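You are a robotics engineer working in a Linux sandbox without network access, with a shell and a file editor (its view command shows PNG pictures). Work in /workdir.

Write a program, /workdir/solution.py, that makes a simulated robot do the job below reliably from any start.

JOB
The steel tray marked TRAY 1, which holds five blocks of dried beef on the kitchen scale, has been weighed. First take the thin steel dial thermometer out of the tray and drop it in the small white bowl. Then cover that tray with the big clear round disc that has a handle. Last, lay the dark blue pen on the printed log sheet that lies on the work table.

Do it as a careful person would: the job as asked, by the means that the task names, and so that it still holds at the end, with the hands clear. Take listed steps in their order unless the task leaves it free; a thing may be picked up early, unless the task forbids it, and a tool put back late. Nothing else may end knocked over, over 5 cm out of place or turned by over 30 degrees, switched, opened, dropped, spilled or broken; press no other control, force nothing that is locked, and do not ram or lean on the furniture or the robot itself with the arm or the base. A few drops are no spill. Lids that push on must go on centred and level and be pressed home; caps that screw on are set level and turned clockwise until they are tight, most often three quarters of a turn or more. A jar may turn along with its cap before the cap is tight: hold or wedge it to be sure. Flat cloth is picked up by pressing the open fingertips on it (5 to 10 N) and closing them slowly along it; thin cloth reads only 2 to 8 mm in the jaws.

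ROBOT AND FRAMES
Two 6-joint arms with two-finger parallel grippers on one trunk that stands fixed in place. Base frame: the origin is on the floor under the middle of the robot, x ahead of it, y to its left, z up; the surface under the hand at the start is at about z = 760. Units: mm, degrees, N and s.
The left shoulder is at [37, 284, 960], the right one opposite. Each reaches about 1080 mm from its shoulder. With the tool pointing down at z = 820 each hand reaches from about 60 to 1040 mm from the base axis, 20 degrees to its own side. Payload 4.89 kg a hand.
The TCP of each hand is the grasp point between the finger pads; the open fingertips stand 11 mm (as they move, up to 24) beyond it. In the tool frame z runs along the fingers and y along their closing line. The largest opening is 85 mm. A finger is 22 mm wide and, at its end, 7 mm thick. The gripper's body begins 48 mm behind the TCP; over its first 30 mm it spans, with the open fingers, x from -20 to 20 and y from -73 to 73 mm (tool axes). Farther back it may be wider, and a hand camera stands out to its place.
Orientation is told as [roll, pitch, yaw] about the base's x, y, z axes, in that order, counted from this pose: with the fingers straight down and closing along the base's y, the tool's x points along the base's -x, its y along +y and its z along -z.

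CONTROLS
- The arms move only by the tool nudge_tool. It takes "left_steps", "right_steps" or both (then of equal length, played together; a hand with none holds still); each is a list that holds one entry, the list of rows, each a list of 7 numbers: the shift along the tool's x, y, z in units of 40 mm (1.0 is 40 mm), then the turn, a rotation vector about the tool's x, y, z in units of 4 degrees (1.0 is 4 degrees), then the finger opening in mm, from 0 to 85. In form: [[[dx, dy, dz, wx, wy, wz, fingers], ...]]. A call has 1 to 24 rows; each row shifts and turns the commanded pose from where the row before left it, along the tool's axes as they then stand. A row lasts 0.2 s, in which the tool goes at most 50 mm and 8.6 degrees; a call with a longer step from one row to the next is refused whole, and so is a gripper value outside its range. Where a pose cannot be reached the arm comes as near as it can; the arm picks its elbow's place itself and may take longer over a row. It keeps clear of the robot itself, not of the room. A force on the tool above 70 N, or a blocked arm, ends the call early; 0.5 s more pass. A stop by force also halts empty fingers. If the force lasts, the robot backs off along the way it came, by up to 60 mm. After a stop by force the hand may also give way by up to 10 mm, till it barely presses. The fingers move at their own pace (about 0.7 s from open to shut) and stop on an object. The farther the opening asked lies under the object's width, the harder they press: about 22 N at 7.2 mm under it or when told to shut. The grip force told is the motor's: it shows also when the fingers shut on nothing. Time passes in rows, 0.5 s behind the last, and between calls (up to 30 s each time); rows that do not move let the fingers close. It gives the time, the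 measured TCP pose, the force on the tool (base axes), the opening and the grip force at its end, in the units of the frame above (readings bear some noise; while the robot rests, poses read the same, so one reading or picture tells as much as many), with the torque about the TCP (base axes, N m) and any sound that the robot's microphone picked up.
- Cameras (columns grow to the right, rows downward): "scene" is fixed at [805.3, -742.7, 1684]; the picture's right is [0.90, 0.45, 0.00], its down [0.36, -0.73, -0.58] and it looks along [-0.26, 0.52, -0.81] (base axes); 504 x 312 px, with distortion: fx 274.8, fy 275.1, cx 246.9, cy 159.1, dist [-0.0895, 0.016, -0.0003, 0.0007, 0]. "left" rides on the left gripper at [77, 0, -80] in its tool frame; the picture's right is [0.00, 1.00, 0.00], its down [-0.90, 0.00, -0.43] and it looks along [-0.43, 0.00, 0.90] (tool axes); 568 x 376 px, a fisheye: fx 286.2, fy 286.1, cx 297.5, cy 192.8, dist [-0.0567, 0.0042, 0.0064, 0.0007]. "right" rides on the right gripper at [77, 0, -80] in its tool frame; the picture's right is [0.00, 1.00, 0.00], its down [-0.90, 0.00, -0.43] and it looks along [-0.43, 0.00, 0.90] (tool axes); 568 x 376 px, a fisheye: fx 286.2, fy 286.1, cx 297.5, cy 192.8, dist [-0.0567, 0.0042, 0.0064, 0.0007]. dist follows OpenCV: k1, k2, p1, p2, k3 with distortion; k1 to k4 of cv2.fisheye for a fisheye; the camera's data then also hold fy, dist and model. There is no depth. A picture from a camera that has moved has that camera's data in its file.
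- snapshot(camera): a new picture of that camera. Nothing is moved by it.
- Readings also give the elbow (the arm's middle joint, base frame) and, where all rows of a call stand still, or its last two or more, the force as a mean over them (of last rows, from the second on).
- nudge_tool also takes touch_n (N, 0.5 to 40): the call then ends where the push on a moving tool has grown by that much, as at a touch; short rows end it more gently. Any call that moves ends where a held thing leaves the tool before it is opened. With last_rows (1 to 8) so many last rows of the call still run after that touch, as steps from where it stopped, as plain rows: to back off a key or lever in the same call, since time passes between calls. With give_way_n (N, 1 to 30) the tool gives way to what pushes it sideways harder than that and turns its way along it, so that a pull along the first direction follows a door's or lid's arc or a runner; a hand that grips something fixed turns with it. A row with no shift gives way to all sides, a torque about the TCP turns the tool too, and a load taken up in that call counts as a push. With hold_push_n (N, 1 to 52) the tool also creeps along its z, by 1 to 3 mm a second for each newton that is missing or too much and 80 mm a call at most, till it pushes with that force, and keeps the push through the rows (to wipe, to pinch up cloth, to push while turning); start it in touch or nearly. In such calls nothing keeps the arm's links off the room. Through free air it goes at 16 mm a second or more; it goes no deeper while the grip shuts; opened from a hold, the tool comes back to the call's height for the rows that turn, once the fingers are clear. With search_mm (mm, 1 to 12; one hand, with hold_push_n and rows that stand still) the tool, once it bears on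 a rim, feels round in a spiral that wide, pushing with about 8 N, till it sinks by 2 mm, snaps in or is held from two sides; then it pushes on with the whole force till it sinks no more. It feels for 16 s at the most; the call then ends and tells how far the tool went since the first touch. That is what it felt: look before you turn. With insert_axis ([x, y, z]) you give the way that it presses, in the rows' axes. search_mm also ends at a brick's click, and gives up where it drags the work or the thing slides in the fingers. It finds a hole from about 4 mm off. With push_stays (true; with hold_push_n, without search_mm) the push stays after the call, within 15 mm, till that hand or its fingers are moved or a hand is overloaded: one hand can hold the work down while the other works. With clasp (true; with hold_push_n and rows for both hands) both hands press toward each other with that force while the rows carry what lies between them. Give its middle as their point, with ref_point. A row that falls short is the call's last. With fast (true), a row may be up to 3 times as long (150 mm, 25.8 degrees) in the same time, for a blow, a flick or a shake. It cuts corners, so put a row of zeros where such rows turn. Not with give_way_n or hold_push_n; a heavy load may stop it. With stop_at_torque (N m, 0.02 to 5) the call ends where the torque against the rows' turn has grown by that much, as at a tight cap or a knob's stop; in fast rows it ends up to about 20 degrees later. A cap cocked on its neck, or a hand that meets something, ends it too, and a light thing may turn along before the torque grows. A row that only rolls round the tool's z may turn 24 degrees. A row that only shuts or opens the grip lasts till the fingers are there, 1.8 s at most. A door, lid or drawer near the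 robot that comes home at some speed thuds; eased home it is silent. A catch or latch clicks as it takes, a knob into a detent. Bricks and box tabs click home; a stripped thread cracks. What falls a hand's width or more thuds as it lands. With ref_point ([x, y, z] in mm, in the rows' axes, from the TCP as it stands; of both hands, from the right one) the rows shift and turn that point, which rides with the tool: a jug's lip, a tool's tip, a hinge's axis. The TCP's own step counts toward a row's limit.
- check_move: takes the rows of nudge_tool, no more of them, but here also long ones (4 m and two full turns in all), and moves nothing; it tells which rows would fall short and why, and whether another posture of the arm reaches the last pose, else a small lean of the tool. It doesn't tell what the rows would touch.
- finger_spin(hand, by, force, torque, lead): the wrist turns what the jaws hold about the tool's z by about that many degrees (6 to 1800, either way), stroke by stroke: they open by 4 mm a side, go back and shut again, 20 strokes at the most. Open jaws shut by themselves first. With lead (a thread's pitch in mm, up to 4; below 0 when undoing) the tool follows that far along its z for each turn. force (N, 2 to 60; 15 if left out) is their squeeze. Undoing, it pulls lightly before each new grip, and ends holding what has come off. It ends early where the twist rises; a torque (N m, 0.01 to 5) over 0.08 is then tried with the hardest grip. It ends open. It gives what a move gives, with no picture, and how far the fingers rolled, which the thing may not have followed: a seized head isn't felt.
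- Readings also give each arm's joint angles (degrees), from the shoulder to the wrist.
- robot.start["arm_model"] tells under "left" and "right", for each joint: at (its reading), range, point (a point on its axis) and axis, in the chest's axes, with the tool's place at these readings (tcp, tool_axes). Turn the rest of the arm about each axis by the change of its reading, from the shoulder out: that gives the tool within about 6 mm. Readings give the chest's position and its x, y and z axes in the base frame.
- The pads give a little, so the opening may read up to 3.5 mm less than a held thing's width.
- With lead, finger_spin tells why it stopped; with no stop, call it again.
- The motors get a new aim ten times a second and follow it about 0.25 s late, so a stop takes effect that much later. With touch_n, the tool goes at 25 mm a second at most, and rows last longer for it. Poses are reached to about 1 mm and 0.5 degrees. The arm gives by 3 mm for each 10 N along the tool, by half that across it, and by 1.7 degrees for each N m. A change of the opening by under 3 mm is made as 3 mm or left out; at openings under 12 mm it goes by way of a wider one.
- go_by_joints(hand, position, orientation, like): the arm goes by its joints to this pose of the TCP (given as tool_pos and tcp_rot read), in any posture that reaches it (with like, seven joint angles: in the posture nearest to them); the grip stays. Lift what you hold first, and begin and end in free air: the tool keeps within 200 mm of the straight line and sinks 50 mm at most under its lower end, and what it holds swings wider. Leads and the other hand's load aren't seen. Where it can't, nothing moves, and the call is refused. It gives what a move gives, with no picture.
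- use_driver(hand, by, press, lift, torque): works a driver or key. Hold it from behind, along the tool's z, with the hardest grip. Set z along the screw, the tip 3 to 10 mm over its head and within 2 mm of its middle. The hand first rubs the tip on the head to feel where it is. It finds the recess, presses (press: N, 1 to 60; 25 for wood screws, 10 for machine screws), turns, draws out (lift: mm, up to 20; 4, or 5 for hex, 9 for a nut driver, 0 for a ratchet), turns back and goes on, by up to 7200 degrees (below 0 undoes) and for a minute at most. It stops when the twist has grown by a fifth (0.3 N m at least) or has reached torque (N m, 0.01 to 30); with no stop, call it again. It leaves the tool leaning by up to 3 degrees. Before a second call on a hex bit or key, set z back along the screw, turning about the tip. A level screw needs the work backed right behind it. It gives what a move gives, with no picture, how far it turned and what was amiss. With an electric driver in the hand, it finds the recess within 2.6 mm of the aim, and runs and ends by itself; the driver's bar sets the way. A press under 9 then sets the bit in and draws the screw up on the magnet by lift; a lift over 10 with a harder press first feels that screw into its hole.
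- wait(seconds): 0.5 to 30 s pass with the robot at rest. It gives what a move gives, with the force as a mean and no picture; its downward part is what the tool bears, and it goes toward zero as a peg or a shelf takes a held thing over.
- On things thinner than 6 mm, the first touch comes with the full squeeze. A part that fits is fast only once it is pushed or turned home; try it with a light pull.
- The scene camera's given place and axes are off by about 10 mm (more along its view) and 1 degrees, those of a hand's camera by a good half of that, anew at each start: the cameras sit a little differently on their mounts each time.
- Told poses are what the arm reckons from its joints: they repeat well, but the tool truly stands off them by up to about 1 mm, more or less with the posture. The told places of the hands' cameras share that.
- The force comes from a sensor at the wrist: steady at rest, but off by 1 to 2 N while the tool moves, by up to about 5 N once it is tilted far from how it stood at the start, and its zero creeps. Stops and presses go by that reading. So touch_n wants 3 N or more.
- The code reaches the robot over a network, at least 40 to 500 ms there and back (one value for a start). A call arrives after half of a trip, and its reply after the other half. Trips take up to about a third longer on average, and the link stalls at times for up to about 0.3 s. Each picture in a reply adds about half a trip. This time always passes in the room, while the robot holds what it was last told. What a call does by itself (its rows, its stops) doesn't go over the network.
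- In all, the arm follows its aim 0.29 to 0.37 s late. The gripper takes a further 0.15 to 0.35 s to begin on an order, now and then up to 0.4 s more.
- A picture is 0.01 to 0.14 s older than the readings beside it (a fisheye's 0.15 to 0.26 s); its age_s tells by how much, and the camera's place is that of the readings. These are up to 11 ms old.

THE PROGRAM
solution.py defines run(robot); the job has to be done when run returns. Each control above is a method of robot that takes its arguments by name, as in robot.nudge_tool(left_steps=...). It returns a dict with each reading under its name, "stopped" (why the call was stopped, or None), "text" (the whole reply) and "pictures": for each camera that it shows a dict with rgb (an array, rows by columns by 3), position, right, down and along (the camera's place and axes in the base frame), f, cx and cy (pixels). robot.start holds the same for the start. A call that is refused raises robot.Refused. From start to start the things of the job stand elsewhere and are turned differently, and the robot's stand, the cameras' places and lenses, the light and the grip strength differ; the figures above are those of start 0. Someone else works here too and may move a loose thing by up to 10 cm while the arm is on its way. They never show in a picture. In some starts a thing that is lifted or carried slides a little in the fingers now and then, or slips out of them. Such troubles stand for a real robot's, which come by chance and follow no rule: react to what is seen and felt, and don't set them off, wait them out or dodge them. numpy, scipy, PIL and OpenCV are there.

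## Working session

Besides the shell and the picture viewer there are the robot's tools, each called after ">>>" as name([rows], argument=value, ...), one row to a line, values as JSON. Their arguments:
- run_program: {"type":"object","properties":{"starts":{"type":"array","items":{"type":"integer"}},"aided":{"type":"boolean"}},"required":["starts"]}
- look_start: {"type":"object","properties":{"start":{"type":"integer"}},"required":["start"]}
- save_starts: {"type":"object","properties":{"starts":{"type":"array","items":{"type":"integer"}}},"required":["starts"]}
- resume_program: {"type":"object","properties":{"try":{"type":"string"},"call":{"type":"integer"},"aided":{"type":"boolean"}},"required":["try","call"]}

Start 0 reads:
time: 0.0
left_tool_pos: [603.4, 192.4, 1047.4]
left_tcp_rot: [0.1, 0.5, 0.0]
left_contact_force: [0.0, 0.0, 0.0]
left_torque: [0.0, 0.0, 0.0]
left_grip_width: 85.1
left_grip_force: 0.1
left_joint angles: [9.6, 12.6, 0.0, 89.8, 102.0, 90.0, 9.6]
left_elbow: [150.9, 398.0, 1374.9]
right_tool_pos: [547.8, -285.7, 1120.7]
right_tcp_rot: [0.0, 0.0, 0.0]
right_contact_force: [0.0, 0.0, 0.0]
right_torque: [0.0, 0.0, 0.0]
right_grip_width: 85.1
right_grip_force: 0.0
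right_joint angles: [0.0, -0.5, 0.0, 93.7, 93.2, 90.0, 0.0]
right_elbow: [56.2, -413.0, 1385.0]
chest position: [-0.1, 0.1, 959.8]
chest axes: [[1.0, -0.0002, 0.0], [0.0002, 1.0, 0.0], [0.0, 0.0, 1.0]]
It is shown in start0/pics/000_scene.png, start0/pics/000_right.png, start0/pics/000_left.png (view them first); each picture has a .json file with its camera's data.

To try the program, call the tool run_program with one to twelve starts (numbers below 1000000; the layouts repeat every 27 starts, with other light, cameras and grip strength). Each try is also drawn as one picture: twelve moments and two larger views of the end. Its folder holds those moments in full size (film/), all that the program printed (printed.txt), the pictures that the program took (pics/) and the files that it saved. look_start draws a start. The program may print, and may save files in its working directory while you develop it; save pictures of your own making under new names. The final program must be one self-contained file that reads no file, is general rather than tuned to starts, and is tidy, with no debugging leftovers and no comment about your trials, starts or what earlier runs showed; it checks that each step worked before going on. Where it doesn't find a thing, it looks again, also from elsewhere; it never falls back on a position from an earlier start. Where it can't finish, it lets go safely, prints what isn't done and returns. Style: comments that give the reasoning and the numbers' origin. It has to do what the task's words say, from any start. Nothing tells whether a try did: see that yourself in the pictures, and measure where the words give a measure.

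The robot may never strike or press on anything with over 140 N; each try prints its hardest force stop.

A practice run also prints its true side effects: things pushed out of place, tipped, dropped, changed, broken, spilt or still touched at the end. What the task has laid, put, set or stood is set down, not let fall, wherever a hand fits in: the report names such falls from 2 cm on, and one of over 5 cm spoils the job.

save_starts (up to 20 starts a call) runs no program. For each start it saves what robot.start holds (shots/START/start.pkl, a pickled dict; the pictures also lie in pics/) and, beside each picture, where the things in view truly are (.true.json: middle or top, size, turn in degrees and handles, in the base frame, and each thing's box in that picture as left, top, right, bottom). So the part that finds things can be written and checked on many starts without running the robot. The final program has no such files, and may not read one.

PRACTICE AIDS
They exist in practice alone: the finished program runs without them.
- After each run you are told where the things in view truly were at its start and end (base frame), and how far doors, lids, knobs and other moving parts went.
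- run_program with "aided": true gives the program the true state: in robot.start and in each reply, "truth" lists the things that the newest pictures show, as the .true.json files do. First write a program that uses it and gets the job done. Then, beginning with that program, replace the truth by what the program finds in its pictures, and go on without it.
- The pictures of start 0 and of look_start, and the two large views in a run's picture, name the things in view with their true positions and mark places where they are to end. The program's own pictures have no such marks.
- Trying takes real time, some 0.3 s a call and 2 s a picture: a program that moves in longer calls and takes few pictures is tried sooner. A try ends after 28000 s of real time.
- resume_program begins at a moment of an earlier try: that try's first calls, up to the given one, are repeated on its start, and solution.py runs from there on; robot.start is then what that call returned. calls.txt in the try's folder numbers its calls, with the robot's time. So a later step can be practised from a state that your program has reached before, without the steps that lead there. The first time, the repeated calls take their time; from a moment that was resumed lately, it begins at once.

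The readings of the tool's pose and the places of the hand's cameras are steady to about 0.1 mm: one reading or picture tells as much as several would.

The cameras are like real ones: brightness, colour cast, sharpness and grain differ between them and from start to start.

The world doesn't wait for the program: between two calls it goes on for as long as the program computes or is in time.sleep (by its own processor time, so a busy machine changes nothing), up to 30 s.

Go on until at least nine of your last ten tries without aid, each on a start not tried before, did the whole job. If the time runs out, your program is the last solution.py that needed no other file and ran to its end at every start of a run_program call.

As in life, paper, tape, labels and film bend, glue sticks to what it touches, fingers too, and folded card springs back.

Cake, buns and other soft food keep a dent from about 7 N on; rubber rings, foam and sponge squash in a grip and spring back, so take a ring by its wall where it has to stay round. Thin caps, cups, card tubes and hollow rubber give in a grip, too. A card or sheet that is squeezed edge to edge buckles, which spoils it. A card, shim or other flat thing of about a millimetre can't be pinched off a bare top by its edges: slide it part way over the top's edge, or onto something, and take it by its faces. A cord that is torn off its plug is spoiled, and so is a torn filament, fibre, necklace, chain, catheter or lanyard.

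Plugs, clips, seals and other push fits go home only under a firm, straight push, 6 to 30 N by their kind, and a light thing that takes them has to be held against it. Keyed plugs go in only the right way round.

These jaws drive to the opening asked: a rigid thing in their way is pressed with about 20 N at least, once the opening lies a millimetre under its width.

```bash
cd /workdir; ls -laR . | head -50; cat start0/pics/*.json; nproc; free -g; python3 -c "import cv2, numpy, scipy; print(cv2.__version__, numpy.__version__, scipy.__version__)"
```

```text
.:
total 16
drwxr-xr-x  4 agent agent 4096 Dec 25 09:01 .
drwxr-xr-x 22 root  root  4096 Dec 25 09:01 ..
drwxr-xr-x  2 agent agent 4096 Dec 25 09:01 pics
drwxr-xr-x  3 agent agent 4096 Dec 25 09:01 start0

./pics:
total 8
drwxr-xr-x 2 agent agent 4096 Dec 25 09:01 .
drwxr-xr-x 4 agent agent 4096 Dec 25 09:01 ..

./start0:
total 12
drwxr-xr-x 3 agent agent 4096 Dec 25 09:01 .
drwxr-xr-x 4 agent agent 4096 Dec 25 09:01 ..
drwxr-xr-x 2 agent agent 4096 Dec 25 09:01 pics

./start0/pics:
total 984
drwxr-xr-x 2 agent agent   4096 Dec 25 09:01 .
drwxr-xr-x 3 agent agent   4096 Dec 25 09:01 ..
-rw-r--r-- 1 agent agent    269 Jan  1  1970 000_left.json
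-rw-r--r-- 1 agent agent 364218 Jan  1  1970 000_left.png
-rw-r--r-- 1 agent agent    272 Jan  1  1970 000_right.json
-rw-r--r-- 1 agent agent 352259 Jan  1  1970 000_right.png
-rw-r--r-- 1 agent agent    273 Jan  1  1970 000_scene.json
-rw-r--r-- 1 agent agent 265379 Jan  1  1970 000_scene.png
{"position": [526.9, 192.2, 1128.0], "right": [0.0021, 1.0, 0.0019], "down": [0.9067, -0.0026, 0.4218], "along": [0.4218, 0.0008, -0.9067], "f": 286.2, "cx": 297.5, "cy": 192.8, "fy": 286.1, "dist": [-0.0567, 0.0042, 0.0064, 0.0007], "model": "fisheye", "age_s": 0.241}{"position": [470.3, -285.0, 1200.8], "right": [0.0013, 1.0, -0.0001], "down": [0.9035, -0.0011, 0.4288], "along": [0.4287, -0.0007, -0.9035], "f": 286.2, "cx": 297.5, "cy": 192.8, "fy": 286.1, "dist": [-0.0567, 0.0042, 0.0064, 0.0007], "model": "fisheye", "age_s": 0.206}{"position": [805.3, -742.7, 1684.0], "right": [0.8953, 0.4455, 0.0], "down": [0.3625, -0.7284, -0.5814], "along": [-0.259, 0.5205, -0.8136], "f": 274.8, "cx": 246.9, "cy": 159.1, "fy": 275.1, "dist": [-0.0895, 0.016, -0.0003, 0.0007, 0], "model": "radial", "age_s": 0.042}2
               total        used        free      shared  buff/cache   available
Mem:               3           0           3           0           0           3
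Swap:              0           0           0
4.12.0 2.3.5 1.16.1
```

View /workdir/start0/pics/000_scene.png

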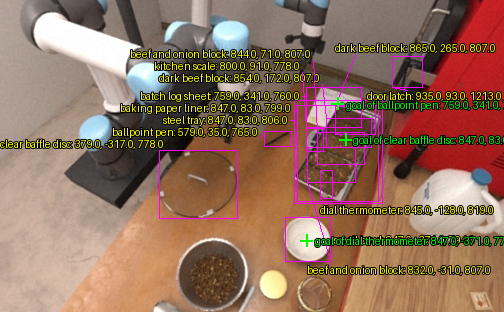

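View /workdir/start0/pics/000_left.png

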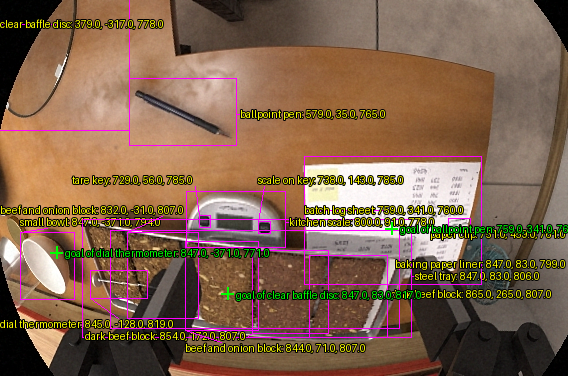

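View /workdir/start0/pics/000_right.png

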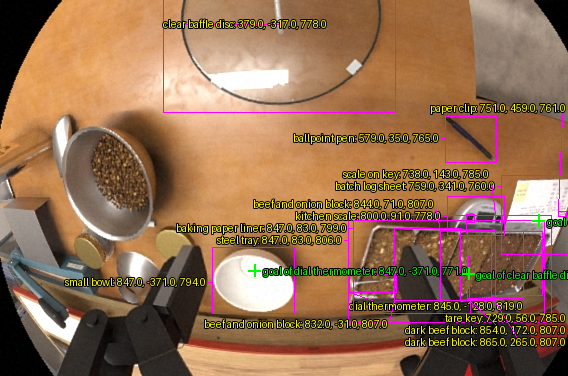

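>>> save_starts(starts=[0,1,2,3,4,5,6,7,8,9,10,11,12,13,14,15,16,17,18,19])

```text
shots/0: start.pkl, pics/000_scene.true.json, pics/000_right.true.json, pics/000_left.true.json
shots/1: start.pkl, pics/000_scene.true.json, pics/000_right.true.json, pics/000_left.true.json
shots/2: start.pkl, pics/000_scene.true.json, pics/000_right.true.json, pics/000_left.true.json
shots/3: start.pkl, pics/000_scene.true.json, pics/000_right.true.json, pics/000_left.true.json
shots/4: start.pkl, pics/000_scene.true.json, pics/000_right.true.json, pics/000_left.true.json
shots/5: start.pkl, pics/000_scene.true.json, pics/000_right.true.json, pics/000_left.true.json
shots/6: start.pkl, pics/000_scene.true.json, pics/000_right.true.json, pics/000_left.true.json
shots/7: start.pkl, pics/000_scene.true.json, pics/000_right.true.json, pics/000_left.true.json
shots/8: start.pkl, pics/000_scene.true.json, pics/000_right.true.json, pics/000_left.true.json
shots/9: start.pkl, pics/000_scene.true.json, pics/000_right.true.json, pics/000_left.true.json
shots/10: start.pkl, pics/000_scene.true.json, pics/000_right.true.json, pics/000_left.true.json
shots/11: start.pkl, pics/000_scene.true.json, pics/000_right.true.json, pics/000_left.true.json
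shots/12: start.pkl, pics/000_scene.true.json, pics/000_right.true.json, pics/000_left.true.json
shots/13: start.pkl, pics/000_scene.true.json, pics/000_right.true.json, pics/000_left.true.json
shots/14: start.pkl, pics/000_scene.true.json, pics/000_right.true.json, pics/000_left.true.json
shots/15: start.pkl, pics/000_scene.true.json, pics/000_right.true.json, pics/000_left.true.json
shots/16: start.pkl, pics/000_scene.true.json, pics/000_right.true.json, pics/000_left.true.json
shots/17: start.pkl, pics/000_scene.true.json, pics/000_right.true.json, pics/000_left.true.json
shots/18: start.pkl, pics/000_scene.true.json, pics/000_right.true.json, pics/000_left.true.json
shots/19: start.pkl, pics/000_scene.true.json, pics/000_right.true.json, pics/000_left.true.json
```

```bash
cd /workdir; ls -R shots | head -30; cat shots/0/pics/*scene.true.json 2>/dev/null || find shots/0
```

```text
shots:
0
1
10
11
12
13
14
15
16
17
18
19
2
3
4
5
6
7
8
9

shots/0:
pics
start.pkl

shots/0/pics:
000_left.json
000_left.png
000_left.true.json
{"time_s": 0.0, "things": [{"name": "dial thermometer", "centre": [845.0, -128.0, 819.0], "size": [30.0, 30.0, 122.0], "yaw": 4.0, "tilt": 90, "foot_top_z": [804.0, 833.0], "box": [320, 170, 332, 198]}, {"name": "small bowl", "centre": [847.0, -371.0, 794.0], "size": [150.0, 148.0, 68.0], "yaw": -44.0, "tilt": 0, "foot_top_z": [760.0, 828.0], "box": [285, 217, 330, 261]}, {"name": "clear baffle disc", "centre": [379.0, -317.0, 778.0], "size": [312.0, 312.0, 35.0], "yaw": 5.0, "tilt": 0, "foot_top_z": [760.0, 795.0], "handles": [[379.0, -317.0, 790.0]], "box": [159, 150, 237, 218]}, {"name": "steel tray", "centre": [847.0, 83.0, 806.0], "size": [520.0, 204.0, 21.0], "yaw": -96.0, "tilt": 0, "foot_top_z": [796.0, 817.0], "box": [294, 100, 382, 203]},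 {"name": "ballpoint pen", "centre": [579.0, 35.0, 765.0], "size": [157.0, 10.0, 10.0], "yaw": -119.0, "tilt": 0, "foot_top_z": [760.0, 770.0], "box": [264, 131, 291, 146]}, {"name": "batch log sheet", "centre": [759.0, 341.0, 760.0], "corners": [[873.0, 206.0, 760.0], [860.0, 485.0, 760.0], [644.0, 475.0, 760.0], [657.0, 197.0, 760.0]], "top_z": 760.0, "own_corners": [[644.0, 475.0, 760.0], [657.0, 197.0, 760.0], [873.0, 206.0, 760.0], [860.0, 485.0, 760.0]], "lies_open": 1.0, "box": [306, 87, 361, 127]}, {"name": "scale on key", "centre": [738.0, 143.0, 785.0], "handles": [[738.0, 143.0, 786.0]], "moves": "slides", "axis": [0.11, -0.01, -0.99], "now": -0.0, "shut_open": [0.0, 2.0]}, {"name": "tare key", "centre": [729.0, 56.0, 785.0], "handles": [[729.0, 56.0, 786.0]], "moves": "slides", "axis": [0.11, -0.01, -0.99], "now": -0.0, "shut_open": [0.0, 2.0]}, {"name": "dark beef block", "centre": [854.0, 172.0, 807.0], "size": [97.0, 175.0, 15.0], "yaw": -96.0, "tilt": 0, "foot_top_z": [799.0, 814.0], "box": [326, 118, 371, 147]}, {"name": "kitchen scale", "centre": [800.0, 91.0, 778.0], "size": [153.0, 212.0, 36.0], "yaw": -96.0, "tilt": 0, "foot_top_z": [760.0, 796.0], "box": [306, 128, 323, 151]}, {"name": "beef and onion block", "centre": [844.0, 71.0, 807.0], "size": [96.0, 174.0, 15.0], "yaw": -96.0, "tilt": 0, "foot_top_z": [799.0, 814.0], "box": [317, 132, 364, 164]}, {"name": "dark beef block", "centre": [865.0, 265.0, 807.0], "size": [90.0, 176.0, 15.0], "yaw": -96.0, "tilt": 0, "foot_top_z": [799.0, 814.0], "box": [335, 106, 375, 134]}, {"name": "baking paper liner", "centre": [847.0, 83.0, 799.0], "corners": [[963.0, 321.0, 799.0], [783.0, 339.0, 799.0], [731.0, -154.0, 799.0], [911.0, -173.0, 799.0]], "top_z": 799.0, "own_corners": [[783.0, 339.0, 799.0], [731.0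, -154.0, 799.0], [911.0, -173.0, 799.0], [963.0, 321.0, 799.0]], "lies_open": 1.0, "box": [297, 105, 378, 201]}, {"name": "door latch", "centre": [935.0, 93.0, 1213.0], "handles": [[925.0, 95.0, 1180.0]], "moves": "turns", "axis": [1.0, 0.0, 0.0], "pivot": [965.0, 95.0, 1235.0], "now": 0.0, "shut_open": [0.0, 90.0], "box": [392, 56, 422, 87]}, {"name": "beef and onion block", "centre": [832.0, -31.0, 807.0], "size": [95.0, 172.0, 15.0], "yaw": -96.0, "tilt": 0, "foot_top_z": [799.0, 814.0], "box": [307, 147, 355, 182]}, {"name": "paper clip", "centre": [751.0, 459.0, 761.0], "size": [46.0, 12.0, 1.0], "yaw": -86.0, "tilt": 1, "foot_top_z": [760.0, 762.0]}]}
```

>>> save_starts(starts=[20,21,22,23,24,25,26,27,28,29,30,31,32,33,34,35,36,37,38,39])

```text
shots/20: start.pkl, pics/000_scene.true.json, pics/000_right.true.json, pics/000_left.true.json
shots/21: start.pkl, pics/000_scene.true.json, pics/000_right.true.json, pics/000_left.true.json
shots/22: start.pkl, pics/000_scene.true.json, pics/000_right.true.json, pics/000_left.true.json
shots/23: start.pkl, pics/000_scene.true.json, pics/000_right.true.json, pics/000_left.true.json
shots/24: start.pkl, pics/000_scene.true.json, pics/000_right.true.json, pics/000_left.true.json
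shots/25: start.pkl, pics/000_scene.true.json, pics/000_right.true.json, pics/000_left.true.json
shots/26: start.pkl, pics/000_scene.true.json, pics/000_right.true.json, pics/000_left.true.json
shots/27: start.pkl, pics/000_scene.true.json, pics/000_right.true.json, pics/000_left.true.json
shots/28: start.pkl, pics/000_scene.true.json, pics/000_right.true.json, pics/000_left.true.json
shots/29: start.pkl, pics/000_scene.true.json, pics/000_right.true.json, pics/000_left.true.json
shots/30: start.pkl, pics/000_scene.true.json, pics/000_right.true.json, pics/000_left.true.json
shots/31: start.pkl, pics/000_scene.true.json, pics/000_right.true.json, pics/000_left.true.json
shots/32: start.pkl, pics/000_scene.true.json, pics/000_right.true.json, pics/000_left.true.json
shots/33: start.pkl, pics/000_scene.true.json, pics/000_right.true.json, pics/000_left.true.json
shots/34: start.pkl, pics/000_scene.true.json, pics/000_right.true.json, pics/000_left.true.json
shots/35: start.pkl, pics/000_scene.true.json, pics/000_right.true.json, pics/000_left.true.json
shots/36: start.pkl, pics/000_scene.true.json, pics/000_right.true.json, pics/000_left.true.json
shots/37: start.pkl, pics/000_scene.true.json, pics/000_right.true.json, pics/000_left.true.json
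shots/38: start.pkl, pics/000_scene.true.json, pics/000_right.true.json, pics/000_left.true.json
shots/39: start.pkl, pics/000_scene.true.json, pics/000_right.true.json, pics/000_left.true.json
```

```bash
cd /workdir; mkdir -p dev view; cat > dev/tab.py <<'E'
import json,glob,pickle,sys
import numpy as np
names={}
for s in range(40):
    T={}
    for f in glob.glob(f'shots/{s}/pics/*.true.json'):
        for t in json.load(open(f))['things']:
            T.setdefault(t['name'],t); names[t['name']]=names.get(t['name'],0)+1
    st=pickle.load(open(f'shots/{s}/start.pkl','rb'))
    def g(n):
        t=T.get(n)
        if not t: return '---'
        return '%s y%s'%([int(x) for x in t['centre']],t.get('yaw'))
    print(s,'th',g('dial thermometer'),'bowl',g('small bowl'),'disc',g('clear baffle disc'),'tray',g('steel tray'),'pen',g('ballpoint pen'),'sheet',g('batch log sheet'))
print(names)
print({k:(v if k not in('pictures','text') else '..') for k,v in st.items()})
print(st['text'])
E
python3 dev/tab.py
```

```text
0 th [845, -128, 819] y4.0 bowl [847, -371, 794] y-44.0 disc [379, -317, 778] y5.0 tray [847, 83, 806] y-96.0 pen [579, 35, 765] y-119.0 sheet [759, 341, 760] yNone
1 th [845, -178, 819] y4.0 bowl [826, -371, 794] y-29.0 disc [508, -245, 778] y177.0 tray [847, 33, 806] y-96.0 pen [571, 134, 765] y64.0 sheet [759, 291, 760] yNone
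2 th [895, -128, 819] y4.0 bowl [802, -319, 794] y-92.0 disc [434, -273, 778] y171.0 tray [897, 83, 806] y-96.0 pen [595, 58, 765] y-55.0 sheet [809, 341, 760] yNone
3 th [845, -128, 819] y4.0 bowl [829, -337, 794] y11.0 disc [437, -279, 778] y-11.0 tray [847, 83, 806] y-96.0 pen [567, 32, 765] y3.0 sheet [758, 341, 760] yNone
4 th [845, -128, 819] y4.0 bowl [838, -396, 794] y176.0 disc [413, -267, 778] y25.0 tray [847, 83, 806] y-96.0 pen [663, 23, 765] y90.0 sheet [758, 341, 760] yNone
5 th [845, -128, 819] y4.0 bowl [807, -363, 794] y105.0 disc [434, -221, 778] y166.0 tray [847, 83, 806] y-96.0 pen [517, 117, 765] y78.0 sheet [759, 341, 760] yNone
6 th [895, -128, 819] y4.0 bowl [868, -288, 794] y-171.0 disc [457, -213, 778] y-107.0 tray [897, 83, 806] y-96.0 pen [665, 306, 765] y-81.0 sheet [809, 341, 760] yNone
7 th [845, -128, 819] y4.0 bowl [660, -351, 794] y180.0 disc [362, -166, 778] y-6.0 tray [847, 83, 806] y-96.0 pen [565, 41, 765] y100.0 sheet [759, 341, 760] yNone
8 th [845, -78, 819] y4.0 bowl [891, -300, 794] y113.0 disc [401, -121, 778] y-85.0 tray [847, 133, 806] y-96.0 pen [557, 254, 765] y22.0 sheet [759, 391, 760] yNone
9 th [845, -128, 819] y4.0 bowl [916, -335, 794] y178.0 disc [454, -171, 778] y10.0 tray [847, 83, 806] y-96.0 pen [555, 216, 765] y-90.0 sheet [759, 341, 760] yNone
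10 th [895, -128, 819] y4.0 bowl [870, -298, 794] y-7.0 disc [541, -200, 778] y93.0 tray [897, 83, 806] y-96.0 pen [696, 58, 765] y-75.0 sheet [809, 341, 760] yNone
11 th [895, -128, 819] y4.0 bowl [925, -374, 794] y55.0 disc [556, -233, 778] y7.0 tray [897, 83, 806] y-96.0 pen [561, 114, 765] y-85.0 sheet [809, 341, 760] yNone
12 th [895, -128, 819] y4.0 bowl [756, -379, 794] y179.0 disc [501, -316, 778] y-91.0 tray [897, 83, 806] y-96.0 pen [597, 67, 765] y41.0 sheet [809, 341, 760] yNone
13 th [895, -78, 819] y4.0 bowl [954, -335, 794] y23.0 disc [474, -170, 778] y83.0 tray [897, 133, 806] y-96.0 pen [631, 101, 765] y90.0 sheet [809, 391, 760] yNone
14 th [845, -128, 819] y4.0 bowl [867, -391, 794] y1.0 disc [422, -172, 778] y145.0 tray [847, 83, 806] y-96.0 pen [558, 136, 765] y-26.0 sheet [759, 341, 760] yNone
15 th [845, -128, 819] y4.0 bowl [885, -306, 794] y9.0 disc [391, -212, 778] y122.0 tray [847, 83, 806] y-96.0 pen [603, 114, 765] y64.0 sheet [759, 341, 760] yNone
16 th [895, -128, 819] y4.0 bowl [953, -330, 794] y-38.0 disc [445, -285, 778] y162.0 tray [897, 83, 806] y-96.0 pen [610, 224, 765] y14.0 sheet [808, 341, 760] yNone
17 th [845, -78, 819] y4.0 bowl [810, -265, 794] y-47.0 disc [418, -107, 778] y84.0 tray [847, 133, 806] y-96.0 pen [600, 182, 765] y-40.0 sheet [759, 391, 760] yNone
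18 th [895, -178, 819] y4.0 bowl [987, -360, 794] y-71.0 disc [434, -367, 778] y-176.0 tray [897, 33, 806] y-96.0 pen [585, 196, 765] y-99.0 sheet [809, 291, 760] yNone
19 th [845, -128, 819] y4.0 bowl [910, -325, 794] y-155.0 disc [413, -219, 778] y-10.0 tray [847, 83, 806] y-96.0 pen [570, 181, 765] y-133.0 sheet [759, 341, 760] yNone
20 th [845, -178, 819] y4.0 bowl [761, -435, 794] y2.0 disc [449, -283, 778] y159.0 tray [847, 33, 806] y-96.0 pen [585, 169, 765] y-123.0 sheet [759, 291, 760] yNone
21 th [845, -128, 819] y4.0 bowl [899, -337, 794] y29.0 disc [448, -201, 778] y27.0 tray [847, 83, 806] y-96.0 pen [588, 146, 765] y76.0 sheet [759, 341, 760] yNone
22 th [845, -128, 819] y4.0 bowl [785, -380, 794] y-120.0 disc [416, -254, 778] y0.0 tray [847, 83, 806] y-96.0 pen [565, 34, 765] y136.0 sheet [759, 341, 760] yNone
23 th [845, -178, 819] y4.0 bowl [861, -367, 794] y37.0 disc [400, -337, 778] y-91.0 tray [847, 33, 806] y-96.0 pen [563, 159, 765] y35.0 sheet [759, 291, 760] yNone
24 th [895, -178, 819] y4.0 bowl [887, -398, 794] y-41.0 disc [497, -296, 778] y-35.0 tray [897, 33, 806] y-96.0 pen [639, 114, 765] y62.0 sheet [809, 291, 760] yNone
25 th [845, -128, 819] y4.0 bowl [905, -380, 794] y108.0 disc [501, -282, 778] y-73.0 tray [847, 83, 806] y-96.0 pen [597, 157, 765] y-115.0 sheet [759, 341, 760] yNone
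26 th [845, -128, 819] y4.0 bowl [831, -323, 794] y-18.0 disc [411, -178, 778] y72.0 tray [847, 83, 806] y-96.0 pen [652, 10, 765] y102.0 sheet [759, 341, 760] yNone
27 th [845, -128, 819] y4.0 bowl [847, -371, 794] y-44.0 disc [379, -317, 778] y5.0 tray [847, 83, 806] y-96.0 pen [579, 35, 765] y-119.0 sheet [759, 341, 760] yNone
28 th [845, -178, 819] y4.0 bowl [826, -371, 794] y-29.0 disc [508, -245, 778] y177.0 tray [847, 33, 806] y-96.0 pen [571, 134, 765] y64.0 sheet [759, 291, 760] yNone
29 th [895, -128, 819] y4.0 bowl [802, -319, 794] y-92.0 disc [434, -273, 778] y171.0 tray [897, 83, 806] y-96.0 pen [595, 58, 765] y-55.0 sheet [809, 341, 760] yNone
30 th [845, -128, 819] y4.0 bowl [829, -337, 794] y10.0 disc [437, -279, 778] y-11.0 tray [847, 83, 806] y-96.0 pen [567, 32, 765] y3.0 sheet [759, 341, 760] yNone
31 th [845, -128, 819] y4.0 bowl [838, -396, 794] y176.0 disc [413, -267, 778] y25.0 tray [847, 83, 806] y-96.0 pen [663, 23, 765] y90.0 sheet [759, 341, 760] yNone
32 th [845, -128, 819] y4.0 bowl [807, -363, 794] y105.0 disc [434, -221, 778] y166.0 tray [847, 83, 806] y-96.0 pen [517, 117, 765] y78.0 sheet [759, 341, 760] yNone
33 th [895, -128, 819] y4.0 bowl [868, -288, 794] y-171.0 disc [457, -213, 778] y-107.0 tray [897, 83, 806] y-96.0 pen [665, 306, 765] y-81.0 sheet [809, 341, 760] yNone
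34 th [845, -128, 819] y4.0 bowl [660, -351, 794] y180.0 disc [362, -166, 778] y-6.0 tray [847, 83, 806] y-96.0 pen [565, 41, 765] y100.0 sheet [759, 341, 760] yNone
35 th [845, -78, 819] y4.0 bowl [891, -300, 794] y113.0 disc [401, -121, 778] y-85.0 tray [847, 133, 806] y-96.0 pen [557, 254, 765] y22.0 sheet [759, 391, 760] yNone
36 th [845, -128, 819] y4.0 bowl [916, -335, 794] y178.0 disc [454, -171, 778] y10.0 tray [847, 83, 806] y-96.0 pen [555, 216, 765] y-90.0 sheet [758, 341, 760] yNone
37 th [895, -128, 819] y4.0 bowl [870, -298, 794] y-7.0 disc [541, -200, 778] y93.0 tray [897, 83, 806] y-96.0 pen [696, 58, 765] y-75.0 sheet [809, 341, 760] yNone
38 th [895, -128, 819] y4.0 bowl [925, -374, 794] y55.0 disc [556, -233, 778] y7.0 tray [897, 83, 806] y-96.0 pen [561, 114, 765] y-85.0 sheet [809, 341, 760] yNone
39 th [895, -128, 819] y4.0 bowl [756, -379, 794] y179.0 disc [501, -316, 778] y-91.0 tray [897, 83, 806] y-96.0 pen [597, 67, 765] y41.0 sheet [809, 341, 760] yNone
{'dial thermometer': 120, 'small bowl': 120, 'clear baffle disc': 120, 'steel tray': 120, 'ballpoint pen': 120, 'batch log sheet': 120, 'scale on key': 120, 'tare key': 114, 'dark beef block': 141, 'kitchen scale': 75, 'beef and onion block': 195, 'baking paper liner': 51, 'door latch': 78, 'paper clip': 21, 'dryer door': 24, 'mixing bowl': 51, 'jar lid': 33, 'marker pen': 3, 'quart jar': 3}
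{'stopped': None, 'text': '..', 'time': 0.0, 'left_tool_pos': [644.6, 284.5, 1073.5], 'left_tcp_rot': [0.0, -0.1, 0.0], 'left_contact_force': [0.0, 0.0, 0.0], 'left_torque': [0.0, 0.0, 0.0], 'left_grip_width': 85.3, 'left_grip_force': 0.1, 'left_joint angles': [0.1, 13.2, 0.0, 85.4, 98.7, 90.0, 0.2], 'left_elbow': [156.9, 413.0, 1374.0], 'right_tool_pos': [675.5, -316.4, 1066.4], 'right_tcp_rot': [0.0, 0.0, 0.0], 'right_contact_force': [0.0, 0.0, 0.0], 'right_torque': [0.0, 0.0, 0.0], 'right_grip_width': 85.3, 'right_grip_force': 0.1, 'right_joint angles': [-2.8, 16.7, 0.0, 81.9, 98.6, 90.0, -2.8], 'right_elbow': [181.8, -419.0, 1367.0], 'chest position': [-0.1, 0.1, 960.0], 'chest axes': [[1.0, -0.0002, 0.0], [0.0002, 1.0, 0.0], [0.0, 0.0, 1.0]], 'pictures': '..', 'arm_model': {'left': {'at': [0.14, 13.16, 0.0, 85.43, 98.7, 90.02, 0.19], 'range': [[-170.0, 170.0], [-95.0, 112.0], [0.0, 0.0], [2.0, 164.0], [-66.0, 273.0], [-170.0, 170.0], [-175.0, 175.0]], 'point': [[60.0, 420.0, 0.0], [59.7, 282.0, 0.0], [59.7, 282.0, 0.0], [156.7, 412.8, 413.8], [544.3, 411.8, 355.3], [544.0, 284.8, 355.3], [644.2, 284.6, 255.5]], 'axis': [[0.0, 0.0, -1.0], [0.0025, 1.0, 0.0], [0.0, 0.0, 0.0], [0.0025, 1.0, 0.0], [-0.0025, -1.0, 0.0], [1.0, -0.0025, 0.0019], [-0.0019, -0.0004, 1.0]], 'slides': [False, False, False, False, False, False, False], 'tcp': [644.5, 284.6, 113.4], 'tool_axes': [[-1.0, -0.0008, -0.0019], [-0.0008, 1.0, 0.0004], [0.0019, 0.0004, -1.0]]}, 'right': {'at': [-2.82, 16.7, 0.0, 81.89, 98.6, 90.02, -2.79], 'range': [[-170.0, 170.0], [-95.0, 112.0], [0.0, 0.0], [2.0, 164.0], [-66.0, 273.0], [-170.0, 170.0], [-175.0, 175.0]], 'point': [[60.0, -420.0, 0.0], [66.8, -282.2, 0.0], [66.8, -282.2, 0.0], [182.3, -419.0, 407.1], [569.5, -438.1, 348.5], [575.7, -311.3, 348.5], [675.6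, -316.3, 248.5]], 'axis': [[0.0, 0.0, 1.0], [0.0493, 0.9988, 0.0], [0.0, 0.0, 0.0], [0.0493, 0.9988, 0.0], [-0.0493, -0.9988, 0.0], [-0.9988, 0.0493, -0.0002], [0.0001, -0.0004, -1.0]], 'slides': [False, False, False, False, False, False, False], 'tcp': [675.6, -316.3, 106.5], 'tool_axes': [[-1.0, 0.0006, -0.0001], [0.0006, 1.0, -0.0004], [0.0001, -0.0004, -1.0]]}}}
time: 0.0
left_tool_pos: [644.6, 284.5, 1073.5]
left_tcp_rot: [0.0, -0.1, 0.0]
left_contact_force: [0.0, 0.0, 0.0]
left_torque: [0.0, 0.0, 0.0]
left_grip_width: 85.3
left_grip_force: 0.1
left_joint angles: [0.1, 13.2, 0.0, 85.4, 98.7, 90.0, 0.2]
left_elbow: [156.9, 413.0, 1374.0]
right_tool_pos: [675.5, -316.4, 1066.4]
right_tcp_rot: [0.0, 0.0, 0.0]
right_contact_force: [0.0, 0.0, 0.0]
right_torque: [0.0, 0.0, 0.0]
right_grip_width: 85.3
right_grip_force: 0.1
right_joint angles: [-2.8, 16.7, 0.0, 81.9, 98.6, 90.0, -2.8]
right_elbow: [181.8, -419.0, 1367.0]
chest position: [-0.1, 0.1, 960.0]
chest axes: [[1.0, -0.0002, 0.0], [0.0002, 1.0, 0.0], [0.0, 0.0, 1.0]]
```

```bash
cd /workdir; python3 - <<'E'
import cv2,numpy as np
for c in ['scene','left','right']:
    im=cv2.imread(f'shots/0/pics/000_{c}.png'); cv2.imwrite(f'view/s0_{c}.png',cv2.resize(im,None,fx=3,fy=3,interpolation=cv2.INTER_CUBIC))
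E
```

```text
(no output)
```

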